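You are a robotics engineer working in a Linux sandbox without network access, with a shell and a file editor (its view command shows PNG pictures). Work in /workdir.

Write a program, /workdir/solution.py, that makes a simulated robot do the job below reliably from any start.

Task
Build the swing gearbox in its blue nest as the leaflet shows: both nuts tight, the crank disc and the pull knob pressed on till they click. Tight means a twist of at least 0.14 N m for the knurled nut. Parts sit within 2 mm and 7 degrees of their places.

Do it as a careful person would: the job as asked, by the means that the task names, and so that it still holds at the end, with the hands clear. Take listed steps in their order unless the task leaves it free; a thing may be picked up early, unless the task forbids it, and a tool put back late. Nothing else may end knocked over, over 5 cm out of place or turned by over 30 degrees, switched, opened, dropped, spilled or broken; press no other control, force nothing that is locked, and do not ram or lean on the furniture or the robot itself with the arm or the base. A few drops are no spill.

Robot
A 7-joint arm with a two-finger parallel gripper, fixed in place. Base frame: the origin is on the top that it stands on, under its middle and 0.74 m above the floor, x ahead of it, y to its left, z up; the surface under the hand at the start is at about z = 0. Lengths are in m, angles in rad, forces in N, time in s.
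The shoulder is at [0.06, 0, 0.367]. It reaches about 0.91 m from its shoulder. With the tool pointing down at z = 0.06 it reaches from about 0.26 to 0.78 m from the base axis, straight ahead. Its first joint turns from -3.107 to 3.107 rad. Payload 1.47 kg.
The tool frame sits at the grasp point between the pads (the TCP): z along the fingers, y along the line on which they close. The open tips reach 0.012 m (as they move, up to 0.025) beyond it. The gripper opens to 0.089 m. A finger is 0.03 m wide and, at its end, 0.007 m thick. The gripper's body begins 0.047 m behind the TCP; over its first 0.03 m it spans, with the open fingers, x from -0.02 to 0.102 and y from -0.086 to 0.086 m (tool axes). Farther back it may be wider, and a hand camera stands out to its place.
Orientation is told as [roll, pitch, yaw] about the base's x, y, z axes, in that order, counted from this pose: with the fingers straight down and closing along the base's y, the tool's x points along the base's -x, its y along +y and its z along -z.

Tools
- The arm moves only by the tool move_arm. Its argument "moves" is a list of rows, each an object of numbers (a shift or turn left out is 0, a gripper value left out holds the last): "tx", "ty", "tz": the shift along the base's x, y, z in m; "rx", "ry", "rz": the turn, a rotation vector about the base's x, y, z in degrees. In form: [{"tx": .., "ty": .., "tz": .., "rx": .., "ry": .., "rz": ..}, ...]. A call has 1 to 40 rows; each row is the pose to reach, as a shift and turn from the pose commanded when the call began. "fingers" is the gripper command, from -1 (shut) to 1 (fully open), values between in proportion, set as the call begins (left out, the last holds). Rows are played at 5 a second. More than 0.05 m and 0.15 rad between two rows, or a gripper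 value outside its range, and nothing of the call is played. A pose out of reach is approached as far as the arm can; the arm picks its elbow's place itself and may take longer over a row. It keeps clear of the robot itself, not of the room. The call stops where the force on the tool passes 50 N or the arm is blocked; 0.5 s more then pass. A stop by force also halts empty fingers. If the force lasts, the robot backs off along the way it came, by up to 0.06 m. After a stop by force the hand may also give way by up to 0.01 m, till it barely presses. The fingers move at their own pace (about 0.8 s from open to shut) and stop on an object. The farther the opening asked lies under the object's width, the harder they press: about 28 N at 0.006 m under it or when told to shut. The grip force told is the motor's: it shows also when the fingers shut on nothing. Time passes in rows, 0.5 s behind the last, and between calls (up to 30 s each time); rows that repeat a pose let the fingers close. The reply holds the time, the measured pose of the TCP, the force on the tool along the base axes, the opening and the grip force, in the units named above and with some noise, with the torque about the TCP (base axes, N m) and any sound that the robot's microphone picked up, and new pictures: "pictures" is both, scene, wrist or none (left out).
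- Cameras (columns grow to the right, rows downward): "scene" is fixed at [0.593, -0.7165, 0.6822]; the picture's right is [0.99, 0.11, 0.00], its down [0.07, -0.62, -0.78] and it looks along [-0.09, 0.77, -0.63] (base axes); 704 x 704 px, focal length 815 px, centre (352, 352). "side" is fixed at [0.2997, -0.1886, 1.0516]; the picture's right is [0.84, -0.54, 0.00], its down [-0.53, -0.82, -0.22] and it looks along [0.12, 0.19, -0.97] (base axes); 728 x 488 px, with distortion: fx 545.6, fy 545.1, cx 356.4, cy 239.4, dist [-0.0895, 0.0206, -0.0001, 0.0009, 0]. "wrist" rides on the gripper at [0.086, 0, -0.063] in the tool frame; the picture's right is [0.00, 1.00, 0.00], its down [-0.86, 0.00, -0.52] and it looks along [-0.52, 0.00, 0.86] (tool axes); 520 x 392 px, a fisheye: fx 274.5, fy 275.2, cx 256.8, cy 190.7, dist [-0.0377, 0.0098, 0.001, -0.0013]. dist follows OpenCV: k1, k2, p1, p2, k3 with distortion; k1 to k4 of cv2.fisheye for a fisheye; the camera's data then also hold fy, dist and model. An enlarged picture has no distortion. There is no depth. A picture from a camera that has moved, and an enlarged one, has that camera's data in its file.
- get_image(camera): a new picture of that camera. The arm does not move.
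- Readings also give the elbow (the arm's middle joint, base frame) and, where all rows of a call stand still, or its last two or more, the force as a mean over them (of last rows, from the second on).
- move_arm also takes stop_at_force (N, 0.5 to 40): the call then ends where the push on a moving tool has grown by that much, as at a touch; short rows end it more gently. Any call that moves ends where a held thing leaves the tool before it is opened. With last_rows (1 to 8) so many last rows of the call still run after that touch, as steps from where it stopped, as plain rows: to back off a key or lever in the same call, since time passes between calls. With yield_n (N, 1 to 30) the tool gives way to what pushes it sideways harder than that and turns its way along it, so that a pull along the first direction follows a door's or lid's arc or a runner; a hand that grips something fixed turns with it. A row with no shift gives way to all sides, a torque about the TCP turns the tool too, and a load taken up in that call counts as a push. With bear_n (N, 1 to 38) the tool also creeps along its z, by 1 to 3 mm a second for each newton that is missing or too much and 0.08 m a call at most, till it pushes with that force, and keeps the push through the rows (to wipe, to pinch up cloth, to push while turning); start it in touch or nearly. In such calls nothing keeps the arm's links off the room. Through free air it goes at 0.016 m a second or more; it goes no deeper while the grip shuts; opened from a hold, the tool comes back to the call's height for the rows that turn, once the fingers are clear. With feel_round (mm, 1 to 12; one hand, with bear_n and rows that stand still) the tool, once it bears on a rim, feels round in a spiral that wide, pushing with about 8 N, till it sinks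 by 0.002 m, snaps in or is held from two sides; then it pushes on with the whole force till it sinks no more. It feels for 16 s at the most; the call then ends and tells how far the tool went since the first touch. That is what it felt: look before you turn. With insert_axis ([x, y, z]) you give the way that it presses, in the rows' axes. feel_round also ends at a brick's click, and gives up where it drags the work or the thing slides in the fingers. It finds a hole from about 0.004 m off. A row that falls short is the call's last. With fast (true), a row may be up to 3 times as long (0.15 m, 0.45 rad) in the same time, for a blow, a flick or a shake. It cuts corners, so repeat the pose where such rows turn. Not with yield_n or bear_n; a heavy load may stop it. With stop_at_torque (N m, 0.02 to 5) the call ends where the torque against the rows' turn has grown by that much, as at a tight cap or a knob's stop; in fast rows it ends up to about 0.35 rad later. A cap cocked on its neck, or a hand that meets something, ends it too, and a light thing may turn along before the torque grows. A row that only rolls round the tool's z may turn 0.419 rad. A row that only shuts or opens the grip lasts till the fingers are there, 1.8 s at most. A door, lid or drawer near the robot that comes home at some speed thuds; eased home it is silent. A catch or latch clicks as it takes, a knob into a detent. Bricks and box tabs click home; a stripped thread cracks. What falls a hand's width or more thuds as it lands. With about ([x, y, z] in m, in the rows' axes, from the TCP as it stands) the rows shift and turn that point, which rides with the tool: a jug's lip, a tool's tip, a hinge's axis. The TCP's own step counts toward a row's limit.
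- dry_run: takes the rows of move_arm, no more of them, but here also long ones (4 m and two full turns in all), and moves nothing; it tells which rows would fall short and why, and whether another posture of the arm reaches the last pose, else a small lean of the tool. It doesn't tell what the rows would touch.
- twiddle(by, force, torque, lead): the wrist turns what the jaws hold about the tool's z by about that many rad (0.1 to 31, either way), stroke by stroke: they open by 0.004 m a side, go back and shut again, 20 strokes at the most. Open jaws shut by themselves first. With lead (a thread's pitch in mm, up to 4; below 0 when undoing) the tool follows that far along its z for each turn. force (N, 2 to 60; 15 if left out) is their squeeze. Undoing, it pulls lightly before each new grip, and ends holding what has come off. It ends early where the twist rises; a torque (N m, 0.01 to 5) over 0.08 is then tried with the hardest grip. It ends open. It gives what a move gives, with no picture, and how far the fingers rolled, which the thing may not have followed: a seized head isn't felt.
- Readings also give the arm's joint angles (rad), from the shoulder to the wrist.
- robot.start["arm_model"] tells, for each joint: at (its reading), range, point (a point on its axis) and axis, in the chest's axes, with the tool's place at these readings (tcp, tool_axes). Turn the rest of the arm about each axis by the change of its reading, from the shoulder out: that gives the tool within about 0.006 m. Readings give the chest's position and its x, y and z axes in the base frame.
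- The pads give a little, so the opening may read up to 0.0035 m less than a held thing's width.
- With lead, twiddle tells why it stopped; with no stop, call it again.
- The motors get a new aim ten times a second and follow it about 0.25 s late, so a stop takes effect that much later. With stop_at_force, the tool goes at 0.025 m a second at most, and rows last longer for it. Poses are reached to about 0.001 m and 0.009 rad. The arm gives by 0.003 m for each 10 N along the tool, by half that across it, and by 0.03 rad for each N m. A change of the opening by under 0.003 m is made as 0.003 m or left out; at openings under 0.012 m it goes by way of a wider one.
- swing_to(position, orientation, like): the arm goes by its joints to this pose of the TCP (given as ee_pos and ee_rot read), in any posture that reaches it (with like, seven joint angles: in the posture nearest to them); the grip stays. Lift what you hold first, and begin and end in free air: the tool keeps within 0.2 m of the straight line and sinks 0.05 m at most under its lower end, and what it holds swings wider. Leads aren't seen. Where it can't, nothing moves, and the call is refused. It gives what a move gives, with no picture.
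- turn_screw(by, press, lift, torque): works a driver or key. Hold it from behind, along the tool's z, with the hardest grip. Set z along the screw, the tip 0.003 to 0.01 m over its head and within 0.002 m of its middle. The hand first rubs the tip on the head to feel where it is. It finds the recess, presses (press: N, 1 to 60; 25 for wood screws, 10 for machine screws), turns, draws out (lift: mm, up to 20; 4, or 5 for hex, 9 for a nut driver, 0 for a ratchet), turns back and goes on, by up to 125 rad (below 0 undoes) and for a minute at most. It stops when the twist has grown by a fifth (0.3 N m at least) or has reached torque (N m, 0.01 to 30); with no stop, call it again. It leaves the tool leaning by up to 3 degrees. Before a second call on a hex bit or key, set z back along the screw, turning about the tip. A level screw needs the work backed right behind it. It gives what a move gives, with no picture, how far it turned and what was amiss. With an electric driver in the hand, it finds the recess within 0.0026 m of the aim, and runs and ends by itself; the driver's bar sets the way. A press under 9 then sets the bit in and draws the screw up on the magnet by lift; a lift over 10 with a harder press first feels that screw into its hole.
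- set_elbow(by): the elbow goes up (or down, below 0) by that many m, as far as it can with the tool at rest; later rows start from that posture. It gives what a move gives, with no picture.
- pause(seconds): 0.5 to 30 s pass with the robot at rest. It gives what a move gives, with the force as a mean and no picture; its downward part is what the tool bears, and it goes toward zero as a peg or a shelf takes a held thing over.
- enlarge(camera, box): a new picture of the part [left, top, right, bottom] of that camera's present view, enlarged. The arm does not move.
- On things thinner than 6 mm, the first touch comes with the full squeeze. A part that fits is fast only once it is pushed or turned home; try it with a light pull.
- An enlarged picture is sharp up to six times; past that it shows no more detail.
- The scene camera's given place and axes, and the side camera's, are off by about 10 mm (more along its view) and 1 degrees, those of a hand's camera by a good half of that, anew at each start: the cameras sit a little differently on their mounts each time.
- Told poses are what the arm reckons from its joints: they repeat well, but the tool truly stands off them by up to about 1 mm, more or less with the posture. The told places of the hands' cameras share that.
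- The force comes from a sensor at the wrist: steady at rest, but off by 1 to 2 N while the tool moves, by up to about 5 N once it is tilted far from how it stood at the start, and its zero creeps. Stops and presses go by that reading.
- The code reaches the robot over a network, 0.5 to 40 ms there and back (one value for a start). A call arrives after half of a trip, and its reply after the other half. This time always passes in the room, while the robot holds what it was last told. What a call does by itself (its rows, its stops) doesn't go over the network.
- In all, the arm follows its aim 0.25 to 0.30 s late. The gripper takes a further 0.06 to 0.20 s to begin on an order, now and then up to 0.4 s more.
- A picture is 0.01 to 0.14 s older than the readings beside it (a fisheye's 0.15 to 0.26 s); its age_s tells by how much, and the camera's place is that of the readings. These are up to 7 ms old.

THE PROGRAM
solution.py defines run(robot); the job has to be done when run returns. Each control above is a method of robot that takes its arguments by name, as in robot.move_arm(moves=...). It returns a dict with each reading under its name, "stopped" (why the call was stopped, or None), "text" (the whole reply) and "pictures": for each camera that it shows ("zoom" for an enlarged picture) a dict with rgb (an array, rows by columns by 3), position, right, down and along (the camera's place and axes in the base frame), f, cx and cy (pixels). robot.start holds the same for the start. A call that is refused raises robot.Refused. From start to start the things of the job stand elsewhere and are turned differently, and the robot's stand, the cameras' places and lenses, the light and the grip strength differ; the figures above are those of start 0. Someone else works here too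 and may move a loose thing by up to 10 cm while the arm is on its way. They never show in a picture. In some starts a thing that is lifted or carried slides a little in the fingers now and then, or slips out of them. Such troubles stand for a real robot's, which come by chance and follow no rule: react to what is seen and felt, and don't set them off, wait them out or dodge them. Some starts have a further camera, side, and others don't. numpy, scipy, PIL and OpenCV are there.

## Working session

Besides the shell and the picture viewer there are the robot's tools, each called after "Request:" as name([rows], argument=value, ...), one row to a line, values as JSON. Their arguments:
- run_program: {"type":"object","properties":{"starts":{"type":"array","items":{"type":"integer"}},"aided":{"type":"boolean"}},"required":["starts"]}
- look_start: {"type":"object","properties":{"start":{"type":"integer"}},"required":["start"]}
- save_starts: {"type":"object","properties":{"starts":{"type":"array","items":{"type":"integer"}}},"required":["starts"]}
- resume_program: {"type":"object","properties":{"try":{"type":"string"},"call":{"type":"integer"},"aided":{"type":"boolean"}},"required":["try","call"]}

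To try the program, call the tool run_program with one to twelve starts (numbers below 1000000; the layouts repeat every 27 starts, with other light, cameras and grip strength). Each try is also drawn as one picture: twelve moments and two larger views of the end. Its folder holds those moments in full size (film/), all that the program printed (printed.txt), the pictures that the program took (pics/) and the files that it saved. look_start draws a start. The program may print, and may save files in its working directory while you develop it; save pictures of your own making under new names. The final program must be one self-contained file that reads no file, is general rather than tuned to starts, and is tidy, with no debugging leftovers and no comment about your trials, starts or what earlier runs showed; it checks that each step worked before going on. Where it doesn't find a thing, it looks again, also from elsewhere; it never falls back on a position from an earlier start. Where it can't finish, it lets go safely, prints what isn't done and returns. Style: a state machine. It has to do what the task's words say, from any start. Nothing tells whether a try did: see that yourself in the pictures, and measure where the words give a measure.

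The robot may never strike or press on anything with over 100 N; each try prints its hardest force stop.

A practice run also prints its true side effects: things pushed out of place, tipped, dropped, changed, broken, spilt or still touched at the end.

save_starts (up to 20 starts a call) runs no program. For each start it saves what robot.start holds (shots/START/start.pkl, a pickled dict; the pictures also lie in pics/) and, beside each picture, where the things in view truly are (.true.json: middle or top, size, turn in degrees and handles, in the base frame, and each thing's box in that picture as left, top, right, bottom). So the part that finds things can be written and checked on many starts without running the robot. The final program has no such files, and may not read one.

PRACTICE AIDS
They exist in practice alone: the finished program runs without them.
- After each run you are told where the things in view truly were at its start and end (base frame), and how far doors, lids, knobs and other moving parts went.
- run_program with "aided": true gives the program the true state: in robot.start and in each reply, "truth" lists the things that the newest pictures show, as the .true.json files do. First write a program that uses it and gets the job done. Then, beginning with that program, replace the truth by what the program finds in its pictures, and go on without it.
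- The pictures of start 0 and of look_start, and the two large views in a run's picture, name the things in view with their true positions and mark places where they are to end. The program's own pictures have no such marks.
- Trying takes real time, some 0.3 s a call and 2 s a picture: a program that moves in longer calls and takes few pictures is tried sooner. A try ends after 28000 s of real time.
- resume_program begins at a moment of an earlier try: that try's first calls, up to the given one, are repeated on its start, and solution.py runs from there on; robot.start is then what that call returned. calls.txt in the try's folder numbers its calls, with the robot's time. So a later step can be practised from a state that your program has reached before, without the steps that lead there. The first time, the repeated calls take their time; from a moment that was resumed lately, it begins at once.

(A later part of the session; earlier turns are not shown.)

Request:
run_program(starts=[8,35,11,1,2,3,5,9,12,14,22,23], aided=true)

```text
start 8: the program ran to its end; ended at 242 s after 196 calls; force stops 0; side effects: none; picture: runs/022_start8/film.png
truly, at the start (base frame, m): crank gear middle [0.345, -0.054, 0.017], turned 98.0 degrees; idler gear middle [0.271, -0.323, 0.01], turned -135.0 degrees; worm gear middle [0.39, 0.102, 0.018], turned -179.0 degrees; steel worm middle [0.21, -0.316, 0.004], turned -152.0 degrees; gearbox cover middle [0.305, -0.45, 0.014], turned -170.0 degrees; knurled nut middle [0.053, -0.285, 0.006], turned -108.0 degrees; knurled nut middle [0.173, -0.469, 0.006], turned 171.0 degrees; crank disc middle [0.285, -0.066, 0.009], turned 39.0 degrees; pull knob middle [0.037, -0.333, 0.01], turned 142.0 degrees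; gearbox leaflet middle [0.49, -0.147, 0.133], turned -94.0 degrees; gearbox plate middle [0.204, -0.142, 0.028], turned -94.0 degrees
truly, at the end (base frame, m): crank gear middle [0.345, -0.054, 0.017], turned 98.0 degrees; idler gear middle [0.271, -0.323, 0.01], turned -135.0 degrees; worm gear middle [0.39, 0.102, 0.018], turned -179.0 degrees; steel worm middle [0.169, -0.341, 0.004], turned -160.0 degrees; gearbox cover middle [0.305, -0.45, 0.014], turned -170.0 degrees; knurled nut middle [0.053, -0.285, 0.006], turned -108.0 degrees; knurled nut middle [0.173, -0.469, 0.006], turned 171.0 degrees; crank disc middle [0.285, -0.066, 0.009], turned 39.0 degrees; pull knob middle [0.037, -0.333, 0.01], turned 142.0 degrees; gearbox plate middle [0.204, -0.142, 0.028], turned -94.0 degrees; gearbox leaflet middle [0.49, -0.147, 0.133], turned -94.0 degrees
Not done: steel worm, black crank gear, yellow idler gear, white gear, cover, knurled nut, knurled nut, pull knob, crank disc
END steel worm [([200, -20, 4], 176)]

start 35: the program ran to its end; ended at 244 s after 196 calls; force stops 0; side effects: none; picture: runs/022_start35/film.png
truly, at the start (base frame, m): crank gear middle [0.345, -0.054, 0.017], turned 98.0 degrees; idler gear middle [0.271, -0.323, 0.01], turned -135.0 degrees; worm gear middle [0.39, 0.102, 0.018], turned -179.0 degrees; steel worm middle [0.21, -0.316, 0.004], turned -152.0 degrees; gearbox cover middle [0.305, -0.45, 0.014], turned -170.0 degrees; knurled nut middle [0.053, -0.285, 0.006], turned -108.0 degrees; knurled nut middle [0.173, -0.469, 0.006], turned 171.0 degrees; crank disc middle [0.285, -0.066, 0.009], turned 39.0 degrees; pull knob middle [0.037, -0.333, 0.01], turned 142.0 degrees; gearbox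 leaflet middle [0.49, -0.147, 0.133], turned -94.0 degrees; gearbox plate middle [0.204, -0.142, 0.028], turned -94.0 degrees
truly, at the end (base frame, m): crank gear middle [0.345, -0.054, 0.017], turned 98.0 degrees; idler gear middle [0.271, -0.323, 0.01], turned -135.0 degrees; worm gear middle [0.39, 0.102, 0.018], turned -179.0 degrees; steel worm middle [0.17, -0.32, 0.004], turned -160.0 degrees; gearbox cover middle [0.305, -0.45, 0.014], turned -170.0 degrees; knurled nut middle [0.053, -0.285, 0.006], turned -108.0 degrees; knurled nut middle [0.173, -0.469, 0.006], turned 171.0 degrees; crank disc middle [0.285, -0.066, 0.009], turned 39.0 degrees; pull knob middle [0.037, -0.333, 0.01], turned 142.0 degrees; gearbox plate middle [0.204, -0.142, 0.028], turned -94.0 degrees; gearbox leaflet middle [0.49, -0.147, 0.133], turned -94.0 degrees
Not done: steel worm, black crank gear, yellow idler gear, white gear, cover, knurled nut, knurled nut, pull knob, crank disc
END steel worm [([179, -19, 4], 176)]

start 11: the program ran to its end; ended at 95 s after 88 calls; force stops 0; side effects: none; picture: runs/022_start11/film.png
truly, at the start (base frame, m): crank gear middle [0.356, -0.019, 0.017], turned 80.0 degrees; idler gear middle [0.323, -0.244, 0.01], turned 59.0 degrees; worm gear middle [0.232, 0.167, 0.018], turned 168.0 degrees; steel worm middle [0.15, -0.177, 0.004], turned 110.0 degrees; gearbox cover middle [0.274, -0.516, 0.014], turned -125.0 degrees; knurled nut middle [0.21, -0.412, 0.006], turned 138.0 degrees; knurled nut middle [0.031, -0.229, 0.006], turned 3.0 degrees; crank disc middle [0.138, -0.291, 0.009], turned -65.0 degrees; pull knob middle [0.082, -0.388, 0.01], turned -46.0 degrees; gearbox plate middle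 [0.219, -0.164, 0.028], turned -97.0 degrees
truly, at the end (base frame, m): crank gear middle [0.356, -0.019, 0.017], turned 80.0 degrees; idler gear middle [0.323, -0.244, 0.01], turned 59.0 degrees; worm gear middle [0.232, 0.167, 0.018], turned 168.0 degrees; steel worm middle [0.15, -0.177, 0.004], turned 110.0 degrees; gearbox cover middle [0.274, -0.516, 0.014], turned -125.0 degrees; knurled nut middle [0.21, -0.412, 0.006], turned 138.0 degrees; knurled nut middle [0.031, -0.229, 0.006], turned 3.0 degrees; crank disc middle [0.138, -0.291, 0.009], turned -65.0 degrees; pull knob middle [0.082, -0.388, 0.01], turned -46.0 degrees; gearbox plate middle [0.219, -0.164, 0.028], turned -97.0 degrees; gearbox leaflet middle [0.488, -0.153, 0.133], turned -96.0 degrees
approach: there is no way to take the steel worm
approach: there is no way to take the steel worm
approach: there is no way to take the steel worm
approach: there is no way to take the steel worm
approach: there is no way to take the steel worm
approach: there is no way to take the steel worm
approach: there is no way to take the steel worm
approach: there is no way to take the steel worm
approach: there is no way to take the steel worm
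approach: there is no way to take the steel worm
Not done: steel worm, black crank gear, yellow idler gear, white gear, cover, knurled nut, knurled nut, pull knob, crank disc
END steel worm [([21, -67, 4], 176)]

start 1: the program ran to its end; ended at 294 s after 251 calls; force stops 0; side effects: none; picture: runs/022_start1/film.png
truly, at the start (base frame, m): crank gear middle [0.006, 0.28, 0.017], turned -156.0 degrees; idler gear middle [0.212, 0.413, 0.01], turned -90.0 degrees; worm gear middle [0.338, 0.385, 0.018], turned 177.0 degrees; steel worm middle [0.105, 0.277, 0.004], turned -55.0 degrees; gearbox cover middle [0.543, 0.289, 0.014], turned -12.0 degrees; knurled nut middle [0.512, 0.212, 0.006], turned -75.0 degrees; knurled nut middle [0.4, 0.349, 0.006], turned 173.0 degrees; crank disc middle [0.665, 0.364, 0.009], turned 142.0 degrees; pull knob middle [0.603, 0.093, 0.01], turned -132.0 degrees; gearbox plate middle [0.356, 0.257, 0.028], turned -7.0 degrees
truly, at the end (base frame, m): crank gear middle [0.382, 0.254, 0.031], turned 85.0 degrees; idler gear middle [0.356, 0.257, 0.024], turned -148.0 degrees; worm gear middle [0.33, 0.26, 0.032], turned -153.0 degrees; steel worm middle [0.312, 0.262, 0.028], turned 174.0 degrees; gearbox cover middle [0.378, 0.093, 0.013], turned 160.0 degrees; knurled nut middle [0.512, 0.212, 0.006], turned -75.0 degrees; knurled nut middle [0.4, 0.349, 0.006], turned 173.0 degrees; crank disc middle [0.665, 0.364, 0.009], turned 142.0 degrees; pull knob middle [0.603, 0.093, 0.01], turned -132.0 degrees; gearbox plate middle [0.356, 0.257, 0.028], turned -7.0 degrees; gearbox leaflet middle [0.388, 0.534, 0.133], turned -7.0 degrees
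DROP cover [-13. -48.] [([-6, -114, 13], 179)]
insert: the cover slipped out of the fingers
insert: the cover met something above its place
insert: the cover met something above its place
insert: the cover met something above its place
insert: the cover met something above its place
insert: the cover met something above its place
insert: the cover met something above its place
Not done: cover, knurled nut, knurled nut, pull knob, crank disc
END cover [([39, -161, 13], 179)]

start 2: the program ran to its end; ended at 444 s after 261 calls; force stops 0; side effects: none; picture: runs/022_start2/film.png
truly, at the start (base frame, m): crank gear middle [0.636, 0.154, 0.017], turned 46.0 degrees; idler gear middle [0.72, 0.429, 0.01], turned -169.0 degrees; worm gear middle [0.747, 0.22, 0.018], turned 160.0 degrees; steel worm middle [0.401, 0.185, 0.004], turned -51.0 degrees; gearbox cover middle [0.434, 0.004, 0.014], turned 175.0 degrees; knurled nut middle [0.287, 0.161, 0.006], turned -69.0 degrees; knurled nut middle [0.391, 0.226, 0.006], turned 146.0 degrees; crank disc middle [0.566, 0.066, 0.009], turned -136.0 degrees; pull knob middle [0.329, 0.2, 0.01], turned -53.0 degrees; gearbox plate middle [0.51, 0.154, 0.028], turned -134.0 degrees
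truly, at the end (base frame, m): crank gear middle [0.492, 0.135, 0.031], turned 53.0 degrees; idler gear middle [0.509, 0.154, 0.024], turned 102.0 degrees; worm gear middle [0.54, 0.167, 0.032], turned 86.0 degrees; steel worm middle [0.541, 0.186, 0.028], turned -134.0 degrees; gearbox cover middle [0.434, 0.004, 0.014], turned 175.0 degrees; knurled nut middle [0.287, 0.161, 0.006], turned -69.0 degrees; knurled nut middle [0.391, 0.226, 0.006], turned 146.0 degrees; crank disc middle [0.566, 0.066, 0.009], turned -136.0 degrees; pull knob middle [0.329, 0.2, 0.01], turned -53.0 degrees; gearbox plate middle [0.51, 0.154, 0.028], turned -134.0 degrees; gearbox leaflet middle [0.674, -0.069, 0.133], turned -136.0 degrees
approach: the steel worm is no longer where it was
DROP white gear [ -0. -10.] [([-31, 12, 32], 56)]
insert: the white gear slipped out of the fingers
check: the white gear does not sit in its place
look_round: the white gear was not found
look_round: the white gear was not found
Not done: white gear, cover, knurled nut, knurled nut, pull knob, crank disc
END white gear [([-30, 12, 32], 56)]

start 3: the program ran to its end; ended at 329 s after 234 calls; force stops 0; side effects: none; picture: runs/022_start3/film.png
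truly, at the start (base frame, m): crank gear middle [0.356, 0.399, 0.017], turned -80.0 degrees; idler gear middle [0.27, 0.407, 0.01], turned 132.0 degrees; worm gear middle [0.183, 0.457, 0.018], turned -171.0 degrees; steel worm middle [0.105, 0.392, 0.006], turned -159.0 degrees; gearbox cover middle [0.607, 0.417, 0.014], turned -23.0 degrees; knurled nut middle [0.509, 0.285, 0.006], turned -176.0 degrees; knurled nut middle [0.301, 0.22, 0.006], turned -22.0 degrees; crank disc middle [0.513, 0.208, 0.009], turned 137.0 degrees; pull knob middle [0.468, 0.274, 0.01], turned -165.0 degrees; gearbox plate middle [0.336, 0.302, 0.028], turned 0.0 degrees; gearbox leaflet middle [0.351, 0.589, 0.133], turned 0.0 degrees
truly, at the end (base frame, m): crank gear middle [0.362, 0.301, 0.031], turned 177.0 degrees; idler gear middle [0.336, 0.301, 0.024], turned -75.0 degrees; worm gear middle [0.323, 0.397, 0.014], turned -72.0 degrees; steel worm middle [0.291, 0.301, 0.028], turned -179.0 degrees; gearbox cover middle [0.336, 0.301, 0.029], turned 1.0 degrees; knurled nut middle [0.509, 0.285, 0.006], turned -176.0 degrees; knurled nut middle [0.301, 0.22, 0.006], turned -22.0 degrees; crank disc middle [0.513, 0.208, 0.009], turned 137.0 degrees; pull knob middle [0.468, 0.274, 0.01], turned -165.0 degrees; gearbox plate middle [0.336, 0.301, 0.028], turned 0.0 degrees; gearbox leaflet middle [0.351, 0.589, 0.133], turned 0.0 degrees
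DROP black crank gear [-18.  31.] [([10, -8, 24], 119)]
insert: the black crank gear slipped out of the fingers
DROP yellow idler gear [48. -5.] [([51, -4, 24], 0)]
insert: the yellow idler gear slipped out of the fingers
DROP white gear [-0.  3.] [([-13, 95, 14], 90)]
insert: the white gear slipped out of the fingers
DROP cover [-2.  0.] [([0, -1, 29], 2)]
insert: the cover slipped out of the fingers
The gearbox is built.

start 5: the program ran to its end; ended at 620 s after 391 calls; force stops 0; side effects: none; picture: runs/022_start5/film.png
truly, at the start (base frame, m): crank gear middle [0.261, 0.353, 0.017], turned -74.0 degrees; idler gear middle [0.037, 0.308, 0.01], turned -168.0 degrees; worm gear middle [0.311, 0.15, 0.018], turned -65.0 degrees; steel worm middle [0.374, 0.076, 0.004], turned -164.0 degrees; gearbox cover middle [0.473, -0.127, 0.014], turned -99.0 degrees; knurled nut middle [0.542, -0.242, 0.006], turned -51.0 degrees; knurled nut middle [0.583, -0.168, 0.006], turned -11.0 degrees; crank disc middle [0.178, -0.114, 0.009], turned 141.0 degrees; pull knob middle [0.43, -0.257, 0.01], turned 130.0 degrees; gearbox plate middle [0.304, 0.019, 0.028], turned -51.0 degrees; gearbox leaflet middle [0.498, 0.169, 0.133], turned -49.0 degrees
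truly, at the end (base frame, m): crank gear middle [0.32, -0.001, 0.031], turned -114.0 degrees; idler gear middle [0.304, 0.019, 0.024], turned 50.0 degrees; worm gear middle [0.288, 0.039, 0.032], turned -81.0 degrees; steel worm middle [0.275, 0.054, 0.028], turned 128.0 degrees; gearbox cover middle [0.32, 0.027, 0.038], turned -48.0 degrees; knurled nut middle [0.542, -0.242, 0.006], turned -51.0 degrees; knurled nut middle [0.583, -0.168, 0.006], turned -11.0 degrees; crank disc middle [0.178, -0.114, 0.009], turned 141.0 degrees; pull knob middle [0.43, -0.257, 0.01], turned 130.0 degrees; gearbox plate middle [0.304, 0.019, 0.028], turned -51.0 degrees; gearbox leaflet middle [0.498, 0.169, 0.133], turned -49.0 degrees
approach: the steel worm is no longer where it was
DROP yellow idler gear [ 2. -3.] [([5, -2, 37], 11)]
insert: the yellow idler gear slipped out of the fingers
check: the yellow idler gear does not sit in its place
approach: there is no way to take the yellow idler gear
DROP white gear [ 2. -2.] [([-29, 33, 30], 52)]
insert: the white gear slipped out of the fingers
check: the white gear does not sit in its place
look_round: the white gear was not found
aim: the cover lies askew in the fingers
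DROP cover [9. 6.] [([6, 17, 37], 18)]
insert: the cover slipped out of the fingers
look_round: the cover was not found
look_round: the cover was not found
Not done: cover, knurled nut, knurled nut, pull knob, crank disc
END cover [([6, 17, 37], 18)]

start 9: the program ran to its end; ended at 88 s after 80 calls; force stops 0; side effects: none; picture: runs/022_start9/film.png
truly, at the start (base frame, m): crank gear middle [0.404, -0.157, 0.017], turned 112.0 degrees; idler gear middle [0.407, -0.257, 0.01], turned -57.0 degrees; worm gear middle [0.317, 0.051, 0.018], turned 105.0 degrees; steel worm middle [0.481, -0.09, 0.004], turned 147.0 degrees; gearbox cover middle [0.378, -0.535, 0.014], turned 35.0 degrees; knurled nut middle [0.283, -0.222, 0.006], turned 131.0 degrees; knurled nut middle [0.221, -0.581, 0.006], turned -68.0 degrees; crank disc middle [0.316, -0.704, 0.009], turned -108.0 degrees; pull knob middle [0.282, -0.503, 0.01], turned -2.0 degrees; gearbox leaflet middle [0.569, -0.33, 0.133], turned -90.0 degrees; gearbox plate middle [0.288, -0.338, 0.028], turned -89.0 degrees
truly, at the end (base frame, m): crank gear middle [0.404, -0.157, 0.017], turned 112.0 degrees; idler gear middle [0.407, -0.257, 0.01], turned -57.0 degrees; worm gear middle [0.317, 0.051, 0.018], turned 105.0 degrees; steel worm middle [0.481, -0.09, 0.004], turned 147.0 degrees; gearbox cover middle [0.378, -0.535, 0.014], turned 35.0 degrees; knurled nut middle [0.283, -0.222, 0.006], turned 131.0 degrees; knurled nut middle [0.221, -0.581, 0.006], turned -68.0 degrees; crank disc middle [0.316, -0.704, 0.009], turned -108.0 degrees; pull knob middle [0.282, -0.503, 0.01], turned -2.0 degrees; gearbox plate middle [0.288, -0.338, 0.028], turned -89.0 degrees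; gearbox leaflet middle [0.569, -0.33, 0.133], turned -90.0 degrees
approach: there is no way to take the steel worm
approach: there is no way to take the steel worm
approach: there is no way to take the steel worm
approach: there is no way to take the steel worm
approach: there is no way to take the steel worm
approach: there is no way to take the steel worm
approach: there is no way to take the steel worm
approach: there is no way to take the steel worm
approach: there is no way to take the steel worm
approach: there is no way to take the steel worm
Not done: steel worm, black crank gear, yellow idler gear, white gear, cover, knurled nut, knurled nut, pull knob, crank disc
END steel worm [([-245, 197, 4], 176)]

start 12: the program ran to its end; ended at 346 s after 194 calls; force stops 0; side effects: none; picture: runs/022_start12/film.png
truly, at the start (base frame, m): crank gear middle [0.381, -0.342, 0.017], turned -6.0 degrees; idler gear middle [0.395, -0.102, 0.01], turned 62.0 degrees; worm gear middle [0.366, 0.106, 0.018], turned -18.0 degrees; steel worm middle [0.14, -0.233, 0.004], turned 146.0 degrees; gearbox cover middle [0.026, -0.544, 0.014], turned -164.0 degrees; knurled nut middle [0.189, -0.234, 0.006], turned -77.0 degrees; knurled nut middle [0.318, -0.406, 0.006], turned 140.0 degrees; crank disc middle [0.04, -0.294, 0.009], turned -56.0 degrees; pull knob middle [0.334, -0.17, 0.01], turned -160.0 degrees; gearbox leaflet middle [0.541, -0.245, 0.133], turned -92.0 degrees; gearbox plate middle [0.261, -0.248, 0.028], turned -90.0 degrees
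truly, at the end (base frame, m): crank gear middle [0.277, -0.281, 0.038], turned 12.0 degrees; idler gear middle [0.395, -0.102, 0.01], turned 62.0 degrees; worm gear middle [0.366, 0.106, 0.018], turned -18.0 degrees; steel worm middle [0.261, -0.203, 0.028], turned -90.0 degrees; gearbox cover middle [0.026, -0.544, 0.014], turned -164.0 degrees; knurled nut middle [0.189, -0.234, 0.006], turned -77.0 degrees; knurled nut middle [0.318, -0.406, 0.006], turned 140.0 degrees; crank disc middle [0.04, -0.294, 0.009], turned -56.0 degrees; pull knob middle [0.334, -0.17, 0.01], turned -160.0 degrees; gearbox plate middle [0.261, -0.248, 0.028], turned -90.0 degrees; gearbox leaflet middle [0.541, -0.245, 0.133], turned -92.0 degrees
DROP black crank gear [ 3. -4.] [([37, 13, 39], 34)]
insert: the black crank gear slipped out of the fingers
check: the black crank gear does not sit in its place
approach: the black crank gear is no longer where it was
approach: the black crank gear is no longer where it was
approach: the black crank gear is no longer where it was
approach: the black crank gear is no longer where it was
approach: the black crank gear is no longer where it was
approach: the black crank gear is no longer where it was
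approach: the black crank gear is no longer where it was
approach: the black crank gear is no longer where it was
Not done: black crank gear, yellow idler gear, white gear, cover, knurled nut, knurled nut, pull knob, crank disc
END black crank gear [([33, 16, 38], 33)]

start 14: the program ran to its end; ended at 268 s after 208 calls; force stops 0; side effects: none; picture: runs/022_start14/film.png
truly, at the start (base frame, m): crank gear middle [0.111, 0.349, 0.021], turned -122.0 degrees; idler gear middle [0.367, 0.361, 0.01], turned 24.0 degrees; worm gear middle [0.465, 0.364, 0.018], turned 38.0 degrees; steel worm middle [0.251, 0.347, 0.004], turned -87.0 degrees; gearbox cover middle [0.533, 0.159, 0.014], turned -60.0 degrees; knurled nut middle [0.613, 0.256, 0.006], turned -14.0 degrees; knurled nut middle [0.396, 0.057, 0.006], turned 146.0 degrees; crank disc middle [0.671, 0.002, 0.009], turned 115.0 degrees; pull knob middle [0.519, 0.303, 0.01], turned 34.0 degrees; gearbox leaflet middle [0.351, 0.522, 0.133], turned -5.0 degrees; gearbox plate middle [0.359, 0.237, 0.028], turned -5.0 degrees
truly, at the end (base frame, m): crank gear middle [0.111, 0.349, 0.021], turned -122.0 degrees; idler gear middle [0.367, 0.361, 0.01], turned 24.0 degrees; worm gear middle [0.465, 0.364, 0.018], turned 38.0 degrees; steel worm middle [0.326, 0.24, 0.019], turned -6.0 degrees; gearbox cover middle [0.533, 0.159, 0.014], turned -60.0 degrees; knurled nut middle [0.613, 0.256, 0.006], turned -14.0 degrees; knurled nut middle [0.396, 0.057, 0.006], turned 146.0 degrees; crank disc middle [0.671, 0.002, 0.009], turned 115.0 degrees; pull knob middle [0.519, 0.303, 0.01], turned 34.0 degrees; gearbox plate middle [0.359, 0.237, 0.028], turned -5.0 degrees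; gearbox leaflet middle [0.351, 0.522, 0.133], turned -5.0 degrees
carry: stopped on the way: the held thing left the tool; the commanded pose is now the measured one
check: the steel worm does not sit in its place
DROP steel worm [14. -1.] [([-33, 0, 19], 18)]
insert: the steel worm slipped out of the fingers
look_round: the steel worm was not found
look_round: the steel worm was not found
Not done: steel worm, black crank gear, yellow idler gear, white gear, cover, knurled nut, knurled nut, pull knob, crank disc
END steel worm [([-33, 0, 19], 18)]

start 22: the program ran to its end; ended at 596 s after 338 calls; force stops 0; side effects: none; picture: runs/022_start22/film.png
truly, at the start (base frame, m): crank gear middle [-0.006, 0.354, 0.017], turned -28.0 degrees; idler gear middle [0.305, 0.372, 0.01], turned 22.0 degrees; worm gear middle [0.478, 0.182, 0.018], turned 58.0 degrees; steel worm middle [0.004, 0.426, 0.004], turned -43.0 degrees; gearbox cover middle [0.626, 0.412, 0.014], turned -130.0 degrees; knurled nut middle [0.624, 0.13, 0.006], turned 63.0 degrees; knurled nut middle [0.605, 0.254, 0.006], turned -136.0 degrees; crank disc middle [0.675, 0.24, 0.009], turned 94.0 degrees; pull knob middle [0.424, 0.052, 0.01], turned -43.0 degrees; gearbox plate middle [0.357, 0.261, 0.028], turned -3.0 degrees; gearbox leaflet middle [0.295, 0.535, 0.133], turned -7.0 degrees
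truly, at the end (base frame, m): crank gear middle [0.383, 0.259, 0.031], turned -119.0 degrees; idler gear middle [0.357, 0.261, 0.024], turned 39.0 degrees; worm gear middle [0.331, 0.244, 0.032], turned 68.0 degrees; steel worm middle [0.312, 0.263, 0.028], turned 177.0 degrees; gearbox cover middle [0.626, 0.412, 0.014], turned -130.0 degrees; knurled nut middle [0.624, 0.13, 0.006], turned 63.0 degrees; knurled nut middle [0.605, 0.254, 0.006], turned -136.0 degrees; crank disc middle [0.675, 0.24, 0.009], turned 94.0 degrees; pull knob middle [0.424, 0.052, 0.01], turned -43.0 degrees; gearbox plate middle [0.357, 0.261, 0.028], turned -3.0 degrees; gearbox leaflet middle [0.295, 0.535, 0.133], turned -7.0 degrees
DROP yellow idler gear [28. 15.] [([26, 17, 31], 54)]
insert: the yellow idler gear slipped out of the fingers
approach: the yellow idler gear is no longer where it was
grasp: the fingers did not get down round the yellow idler gear
approach: there is no way to take the yellow idler gear
DROP white gear [  1. -19.] [([-24, -18, 33], 0)]
insert: the white gear slipped out of the fingers
look_round: the white gear was not found
look_round: the white gear was not found
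look_round: the white gear was not found
Not done: white gear, cover, knurled nut, knurled nut, pull knob, crank disc
END white gear [([-24, -18, 33], 0)]

start 23: the program ran to its end; ended at 401 s after 274 calls; force stops 0; side effects: none; picture: runs/022_start23/film.png
truly, at the start (base frame, m): crank gear middle [0.515, 0.031, 0.017], turned -106.0 degrees; idler gear middle [0.449, 0.314, 0.01], turned 36.0 degrees; worm gear middle [0.334, 0.326, 0.018], turned 68.0 degrees; steel worm middle [0.396, 0.159, 0.004], turned 2.0 degrees; gearbox cover middle [0.68, -0.334, 0.014], turned 63.0 degrees; knurled nut middle [0.511, -0.17, 0.006], turned 82.0 degrees; knurled nut middle [0.332, -0.116, 0.006], turned -171.0 degrees; crank disc middle [0.629, -0.073, 0.009], turned -133.0 degrees; pull knob middle [0.587, -0.257, 0.01], turned -79.0 degrees; gearbox leaflet middle [0.64, 0.137, 0.133], turned -42.0 degrees; gearbox plate middle [0.439, -0.051, 0.028], turned -45.0 degrees
truly, at the end (base frame, m): crank gear middle [0.457, -0.07, 0.031], turned -133.0 degrees; idler gear middle [0.439, -0.051, 0.024], turned -67.0 degrees; worm gear middle [0.402, -0.053, 0.028], turned -31.0 degrees; steel worm middle [0.407, -0.019, 0.028], turned -46.0 degrees; gearbox cover middle [0.437, -0.034, 0.043], turned -44.0 degrees; knurled nut middle [0.511, -0.17, 0.006], turned 82.0 degrees; knurled nut middle [0.332, -0.116, 0.006], turned -171.0 degrees; crank disc middle [0.629, -0.073, 0.009], turned -133.0 degrees; pull knob middle [0.587, -0.257, 0.01], turned -79.0 degrees; gearbox plate middle [0.439, -0.051, 0.028], turned -46.0 degrees; gearbox leaflet middle [0.64, 0.137, 0.133], turned -42.0 degrees
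approach: the black crank gear is no longer where it was
DROP black crank gear [-0. -0.] [([26, 1, 31], 0)]
insert: the black crank gear slipped out of the fingers
DROP yellow idler gear [ 1. -1.] [([0, 1, 24], 0)]
insert: the yellow idler gear slipped out of the fingers
DROP white gear [-5.  6.] [([-39, 4, 44], 23)]
insert: the white gear slipped out of the fingers
DROP cover [-7. 18.] [([-13, 11, 43], 34)]
insert: the cover slipped out of the fingers
look_round: the cover was not found
look_round: the cover was not found
look_round: the cover was not found
Not done: cover, knurled nut, knurled nut, pull knob, crank disc
END cover [([-13, 11, 43], 34)]
```

```bash
cd /workdir && wc -l src/*.py && cat build.sh && cat src/b_models.py
```

```text
  208 src/a_geo.py
  212 src/b_models.py
  281 src/c_vis.py
  277 src/d_arm.py
   93 src/e_eyes.py
  187 src/f_bench.py
  126 src/g_plan.py
  440 src/h_job.py
 1824 total
#!/bin/sh
cd /workdir
if [ -n "$1" ]; then cat src/[a-z]_*.py dev/wrap.py dev/$1.py > solution.py
else cat src/[a-z]_*.py | grep -v '^ *debug(' > solution.py; fi
python -c "import ast;ast.parse(open('solution.py').read())" && wc -l solution.py


# ---------------------------------------------------------------- the things

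# The plate's frame: origin on the bench under its middle, x along it away from the worm.
PINS = {'white': (-26, 0), 'idler': (0, 0), 'crank': (26, 0)}
STUDS = [(-9, -21.5), (47, 19)]
CRADLE_X, PLATE_TOP, PIN_TOP, STUD_TOP, COVER_TOP = -44.8, 14, 29.2, 47, 39

NEST = Shape(piece(0, 7.6, size=(171.4, 85.7)), piece(7.6, 15.95, size=(140.4, 82.5)),
             piece(8, 15.95, size=(118.5, 60.4), hole=True))
PLATE = Shape(piece(8, PLATE_TOP, 5.8, size=(115.6, 57.5)),
              *[p for at in PINS.values() for p in (piece(PLATE_TOP, PIN_TOP - 1, 2, at=at),
                                                    piece(PIN_TOP - 1, PIN_TOP, 2, top=1, at=at))],
              *[p for at in STUDS for p in (piece(PLATE_TOP, STUD_TOP - 1, 2.45, at=at),
                                            piece(STUD_TOP - 1, STUD_TOP, 2.45, top=1.45, at=at))],
              *[piece(PLATE_TOP, 25.4, size=(12.8, 4), at=(CRADLE_X, y)) for y in (-14.8, 14.8)],
              *[piece(25.4, 32.4, size=(3, 4), at=(CRADLE_X + x, y)) for x in (-4.9, 4.9) for y in (-14.8, 14.8)])
RACKS = Shape(piece(0, 6, size=(180, 52), at=(-220, 50)), piece(0, 6, size=(48, 52), at=(-170, -60)),
              *[piece(6, 21, 2, at=(-220 + x, 50)) for x in (-57, 0, 57)],
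              *[piece(6, 24, size=(12.8, 4), at=(-170, -60 + y)) for y in (-14.8, 14.8)])
WORKSPACE = Shape(piece(-80, 0, size=(124, 66)))
THREAD_PITCH = 0.8
TORQUE = 0.19                                   # N m, with a margin over the 0.14 that makes a nut tight
# The leaflet's frame: origin in the middle of its foot, y towards its back, where the bench ends.
LEAFLET = Body(Shape(piece(-2, 0, size=(420, 297), at=(0, 148.5))), pose(turn=X * 63.2 * DEG))
LEAFLET_BACK = Shape(piece(0, 4, size=(420, 193), at=(0, 96.5)), piece(0, 200, size=(300, 80), at=(0, 150)))
WALLS = Shape(piece(0, 1500, size=(200, 1600), at=(-700, 0)), piece(0, 1500, size=(1800, 200), at=(0, 500)))
ROBOT = [Body(Shape(piece(55, 100, size=(274, 344), at=(0, 50)), piece(0, 60, 100)), pose()),
         Body(Shape(piece(100, 112, 63, at=(60, 0)), piece(100, 430, 50, at=(60, 0))), pose()),
         Body(Shape(piece(100, 1200, 30, at=(-105, 168))), pose())]


def mouth(r):
    """The rim of the bore in a part's underside."""
    return piece(0.2, 0.3, r)


WORM = Shape(piece(-20.4, -11, 2.4), piece(11, 20.4, 2.4), piece(-12.2, 12.2, 4.2, crisp=False))
CRANK = Shape(piece(0.2, 4.7, 18.9), piece(4.7, 17.8, 5.95), piece(17.8, 25.4, 4.5), piece(25.4, 33.2, 3),
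              piece(33.2, 34, 3, top=2.3), mouth(2.3))
IDLER = Shape(piece(0.2, 7, 6.6), piece(7, 9.9, 17.95), piece(9.9, 19, 5.85), piece(15, 19, 2.1, hole=True),
              mouth(2.3))
WHITE = Shape(piece(0.2, 11.5, 8.25), piece(11.5, 18, 14.05), piece(18, 25.5, 4.5), piece(25.5, 35.3, 3),
              piece(35.3, 36.1, 3, top=2.3), mouth(2.3))
COVER = Shape(piece(0, 25, 6.2, size=(116, 58)), piece(25, 26.4, size=(12, 24), at=(-47, 0)),
              *[piece(22.5, 25, 4.9, at=PINS[name], hole=True) for name in ('white', 'crank')],
              *[piece(22.5, 25, 2.8, at=at, hole=True) for at in STUDS])
LABEL = Body(Shape(COVER.pieces[1]), pose(PLATE_TOP * MM * Z))       # the cover's red label, in the plate's frame
NUT = Shape(piece(0.1, 3.3, 5.5), piece(3.3, 12, 8.35), piece(0, 12, 2.8, hole=True))
KNOB = Shape(piece(0.2, 8.8, 6), piece(8.8, 11, 7.5, top=9.5, crisp=False), piece(11, 18, 9.5),
             piece(18, 20, 9.5, top=7.5), mouth(3.3))
DISC = Shape(piece(0.2, 9.5, 12.5), piece(9.5, 11, 12.5, top=11), piece(11, 18, 2, at=(8, 0)), mouth(3.3))


def fingertip(opening):
    """How far the fingertips reach beyond the tool's origin."""
    return np.sqrt(0.055 ** 2 - (opening / 2 - 0.009) ** 2) - 0.0299


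def fingers_shape(opening):
    """The ends of the fingers, exactly enough to measure by, in the tool's frame."""
    half, tip = opening / 2 / MM, fingertip(opening) / MM - 1.2
    return Shape(*[piece(tip - length, tip, size=(29.1, thick), at=(0, side * (half + out)))
                   for side in (-1, 1) for length, thick, out in [(15, 4.8, 5.2), (40, 2.8, 1.4)]])


def hand_shape(opening):
    """The parts of the hand that can hide things from its camera, in the tool's frame."""
    half, tip = opening / 2 / MM, fingertip(opening) / MM
    pieces = [piece(-110, -47, size=(42, 104))]
    for side in (-1, 1):
        pieces += [piece(tip - 17, tip - 1, size=(32, 7), at=(0, side * (half + 3.5))),
                   piece(tip - 50, tip - 17, size=(32, 13), at=(0, side * (half + 6.5))),
                   piece(tip - 66, tip - 48, size=(38, 26), at=(0, side * (half + 15))),
                   piece(tip - 95, tip - 64, size=(38, 42), at=(0, side * (half + 22)))]
    return Shape(*pieces)


def hand_balls(opening):
    """Balls (x, y, z, radius) that cover the hand, in the tool's frame."""
    half, tip = opening / 2 / MM, fingertip(opening) / MM
    balls = [(x, side * (half + out), tip, 0) for x in (-14.5, 14.5) for side in (-1, 1) for out in (0, 7)]
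    for back, out, radius, xs in [(3.5, 3.5, 3.5, (-12, -8, -4, 0, 4, 8, 12)), (10, 3.5, 3.5, (-12.5, -6, 0, 6, 12.5)),
                                  (22, 6, 6, (-11, -4, 4, 11)), (34, 6, 6, (-11, 0, 11)), (46, 7, 7, (-10, 10)),
                                  (58, 15, 13, (-7, 7)), (74, 37 - 0.21 * half, 14, (-6, 6))]:
        balls += [(x, side * (half + out), tip - back, radius) for x in xs for side in (-1, 1)]
    balls += [(0, y, -69, 23) for y in (-28, 0, 28)] + [(0, y, -100, 37) for y in (-20, 20)]
    balls += [(0, 0, -140, 48), (0, 0, -175, 57), (0, 0, -215, 50), (87, 0, -66, 23), (60, 0, -95, 14),
              (-47, 0, -93, 26), (-47, 0, -122, 26)]
    return np.array(balls) * MM


def room(tools, opening, bodies, floor=-1.0, load=None):
    """The least gap between the hand with its load, at each pose, and these bodies or a level floor."""
    tools, balls = np.asarray(tools), hand_balls(opening)
    if load is not None:
        points = load.points[::max(1, len(load.points) // 50)]
        balls = np.vstack([balls, np.c_[points, np.zeros(len(points))]])
    centres = balls[:, :3] @ tools[:, :3, :3].transpose(0, 2, 1) + tools[:, None, :3, 3]
    gaps = centres[..., 2] - floor
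    for body in bodies:
        gaps = np.minimum(gaps, body.distance(centres))
    return (gaps - balls[:, 3]).min(1)


@dataclass
class Grip:
    """A way to hold a part. The point pinched and the tool's pose are in the part's frame."""
    width: float
    middle: np.ndarray
    tool: np.ndarray
    pitch: float
    cost: float


PITCHES = (0, 3, 8, 14, 22, 32, 45, 60, 75, 90, 105, 120, 135)


def grips(shape, width, height, length, reach, cost=0.0, turn=(0, 0, 0), pitches=PITCHES):
    """The grips that pinch a part along an upright line of this length, with the tips about reach past its middle."""
    middle, tip = pose(height * MM * Z, turn), fingertip(width * MM)
    line = apply(middle, np.outer(np.linspace(-0.5, 0.5, 21) * length * MM, Z))
    wider = [Body(Shape(p), pose()) for p in shape.pieces if p[4] > (width / 2 + 0.5) * MM]
    found = []
    for pitch, slide, share in itertools.product({s * p for p in pitches for s in (1, -1)}, (0, -6, 6, -11, 11),
                                                 (1, 0.55, 0.1)):
        tool = middle @ pose(turn=Y * pitch * DEG) @ DOWN @ pose((slide * MM, 0, share * reach * MM - tip))
        x, _, z = apply(inverse(tool), line).T
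        covered = np.mean((np.abs(x) < 14 * MM) & (z < tip - 0.5 * MM))
        if covered > max(0.4, 3.2 / length) and room([tool], width * MM, wider)[0] > MM:
            found.append(Grip(width * MM, middle[:3, 3], tool, abs(pitch) * DEG,
                              cost + 4 * (1 - covered) + 0.5 * (1 - share) + 0.05 * abs(slide) + 0.03 * abs(pitch)))
    return found


SPINS = np.array([flat(0, 0, 0, a * DEG) for a in range(0, 360, 10)])


@dataclass
class Kind:
    """A kind of part. From above it shows its colour at the height face, over this outline (a diameter, or sides)."""
    name: str
    shape: Shape
    colour: str
    face: float
    outline: tuple
    grips: list
    falls: tuple = ()                           # the tilts at which it can lie when it has fallen over
    symmetry: np.ndarray = field(default_factory=SPINS.copy)        # the turns that leave it the same to grip
    mark: tuple = ()                            # points that are redder (1) or less red (-1) than the rest
    rest: tuple = (0, 0, 0)                     # how it is turned when it lies as it should
    shiny: bool = False                         # whether highlights would pass for its edges

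    def lying(self, place, tilt=0.0):
        """The part at rest on a level surface, with its middle over a place."""
        body = Body(self.shape, pose(turn=Y * tilt * DEG) @ pose(turn=self.rest))
        return Body(self.shape, place @ shifted(body.pose, -np.r_[body.middle[:2], body.points[:, 2].min()]))

    def tilt(self, T):
        """How far a pose is tilted from the way the part should lie."""
        return abs(angle_between(T[:3, 2], Z) - np.linalg.norm(self.rest))

    def misturn(self, a, b=0):
        """The demerit of seating the part in the symmetric turn a when its mark asks for the turn b."""
        angle = abs(wrap((a - b) * 2 * np.pi / len(self.symmetry))) if self.mark else 0.0
        return 0.6 * angle / DEG if angle < 25 * DEG else np.inf


WORM_KIND = Kind('steel worm', WORM, 'grey', 4, (42, 8),
                 grips(WORM, 42, 0, 5, 3, turn=X * 90 * DEG, pitches=(0,))
                 + grips(WORM, 8.4, 0, 12, 3, pitches=(90, 80, 70, 60)),
                 symmetry=np.vstack([SPINS, SPINS @ pose(turn=X * np.pi)]), rest=Y * 90 * DEG, shiny=True)
CRANK_KIND = Kind('black crank gear', CRANK, 'black', 4, (38,),
                  grips(CRANK, 11.9, 11.4, 12, 4.9) + grips(CRANK, 38.6, 2.7, 4.6, 1.5, cost=3), (90, 119))
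IDLER_KIND = Kind('yellow idler gear', IDLER, 'yellow', 9, (36,),
                  grips(IDLER, 12, 14.7, 8, 3.4) + grips(IDLER, 36.7, 8.2, 3.5, 4, cost=3), (32, 90, 143, 180))
WHITE_KIND = Kind('white gear', WHITE, 'white', 16, (28,),
                  grips(WHITE, 9, 22, 7, 2.4) + grips(WHITE, 28.7, 14.7, 6.5, 4, cost=3), (62, 90, 122))
COVER_KIND = Kind('cover', COVER, 'grey', 14, (122, 66), grips(COVER, 58, 17, 16, 8),
                  symmetry=SPINS[::18], mark=(1, [(-47, y, 26.4) for y in (-8, 0, 8)]))
NUT_KIND = Kind('knurled nut', NUT, 'yellow', 8, (17,), grips(NUT, 16.7, 8, 8, 3.5), (49, 90, 180))
KNOB_KIND = Kind('pull knob', KNOB, 'blue', 15, (20,), grips(KNOB, 19, 14.5, 7, 4.5), (70, 90, 180))
DISC_KIND = Kind('crank disc', DISC, 'red', 7, (25,), grips(DISC, 25, 5.5, 8, 3.3), (90, -157),
                 mark=(-1, [(8, y, z) for y in (-1, 0, 1) for z in (12, 14.5, 17)]))


@dataclass
class Step:
    """One step of the leaflet. Heights are in mm above the part's seat."""
    kind: Kind
    seat: np.ndarray                            # its pose in the plate's frame
    entry: float                                # where it first meets what it goes on
    landing: float = 0.0                        # where it comes to rest before it is fastened
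    fastening: str = ''
    slack: float = 3.0                          # how far above its landing it may stop and yet be in
    lean: float = 25.0                          # by how many degrees the hand may lean as it seats it
    centring: bool = False                      # whether it must draw the plate to the nest's middle to clear the rim


def seat_at(place, height, turn=(0, 0, 0)):
    return pose(np.r_[place, height] * MM, turn)


STEPS = [Step(WORM_KIND, seat_at((CRADLE_X, 0), 28.2, X * 90 * DEG), 8.5, lean=45),
         Step(CRANK_KIND, seat_at(PINS['crank'], PLATE_TOP), 15.5, slack=11),
         Step(IDLER_KIND, seat_at(PINS['idler'], PLATE_TOP), 15.5, slack=11),
         Step(WHITE_KIND, seat_at(PINS['white'], PLATE_TOP), 15.5, slack=11),
         Step(COVER_KIND, seat_at((0, 0), PLATE_TOP), 14, slack=1.7, centring=True),
         *[Step(NUT_KIND, seat_at(stud, COVER_TOP), 8, 4.7, 'screw', slack=1.7, lean=5) for stud in STUDS],
         Step(KNOB_KIND, seat_at(PINS['white'], 42), 8.5, 1, 'press'),
         Step(DISC_KIND, seat_at(PINS['crank'], 40.2), 8.3, 1, 'press')]
```

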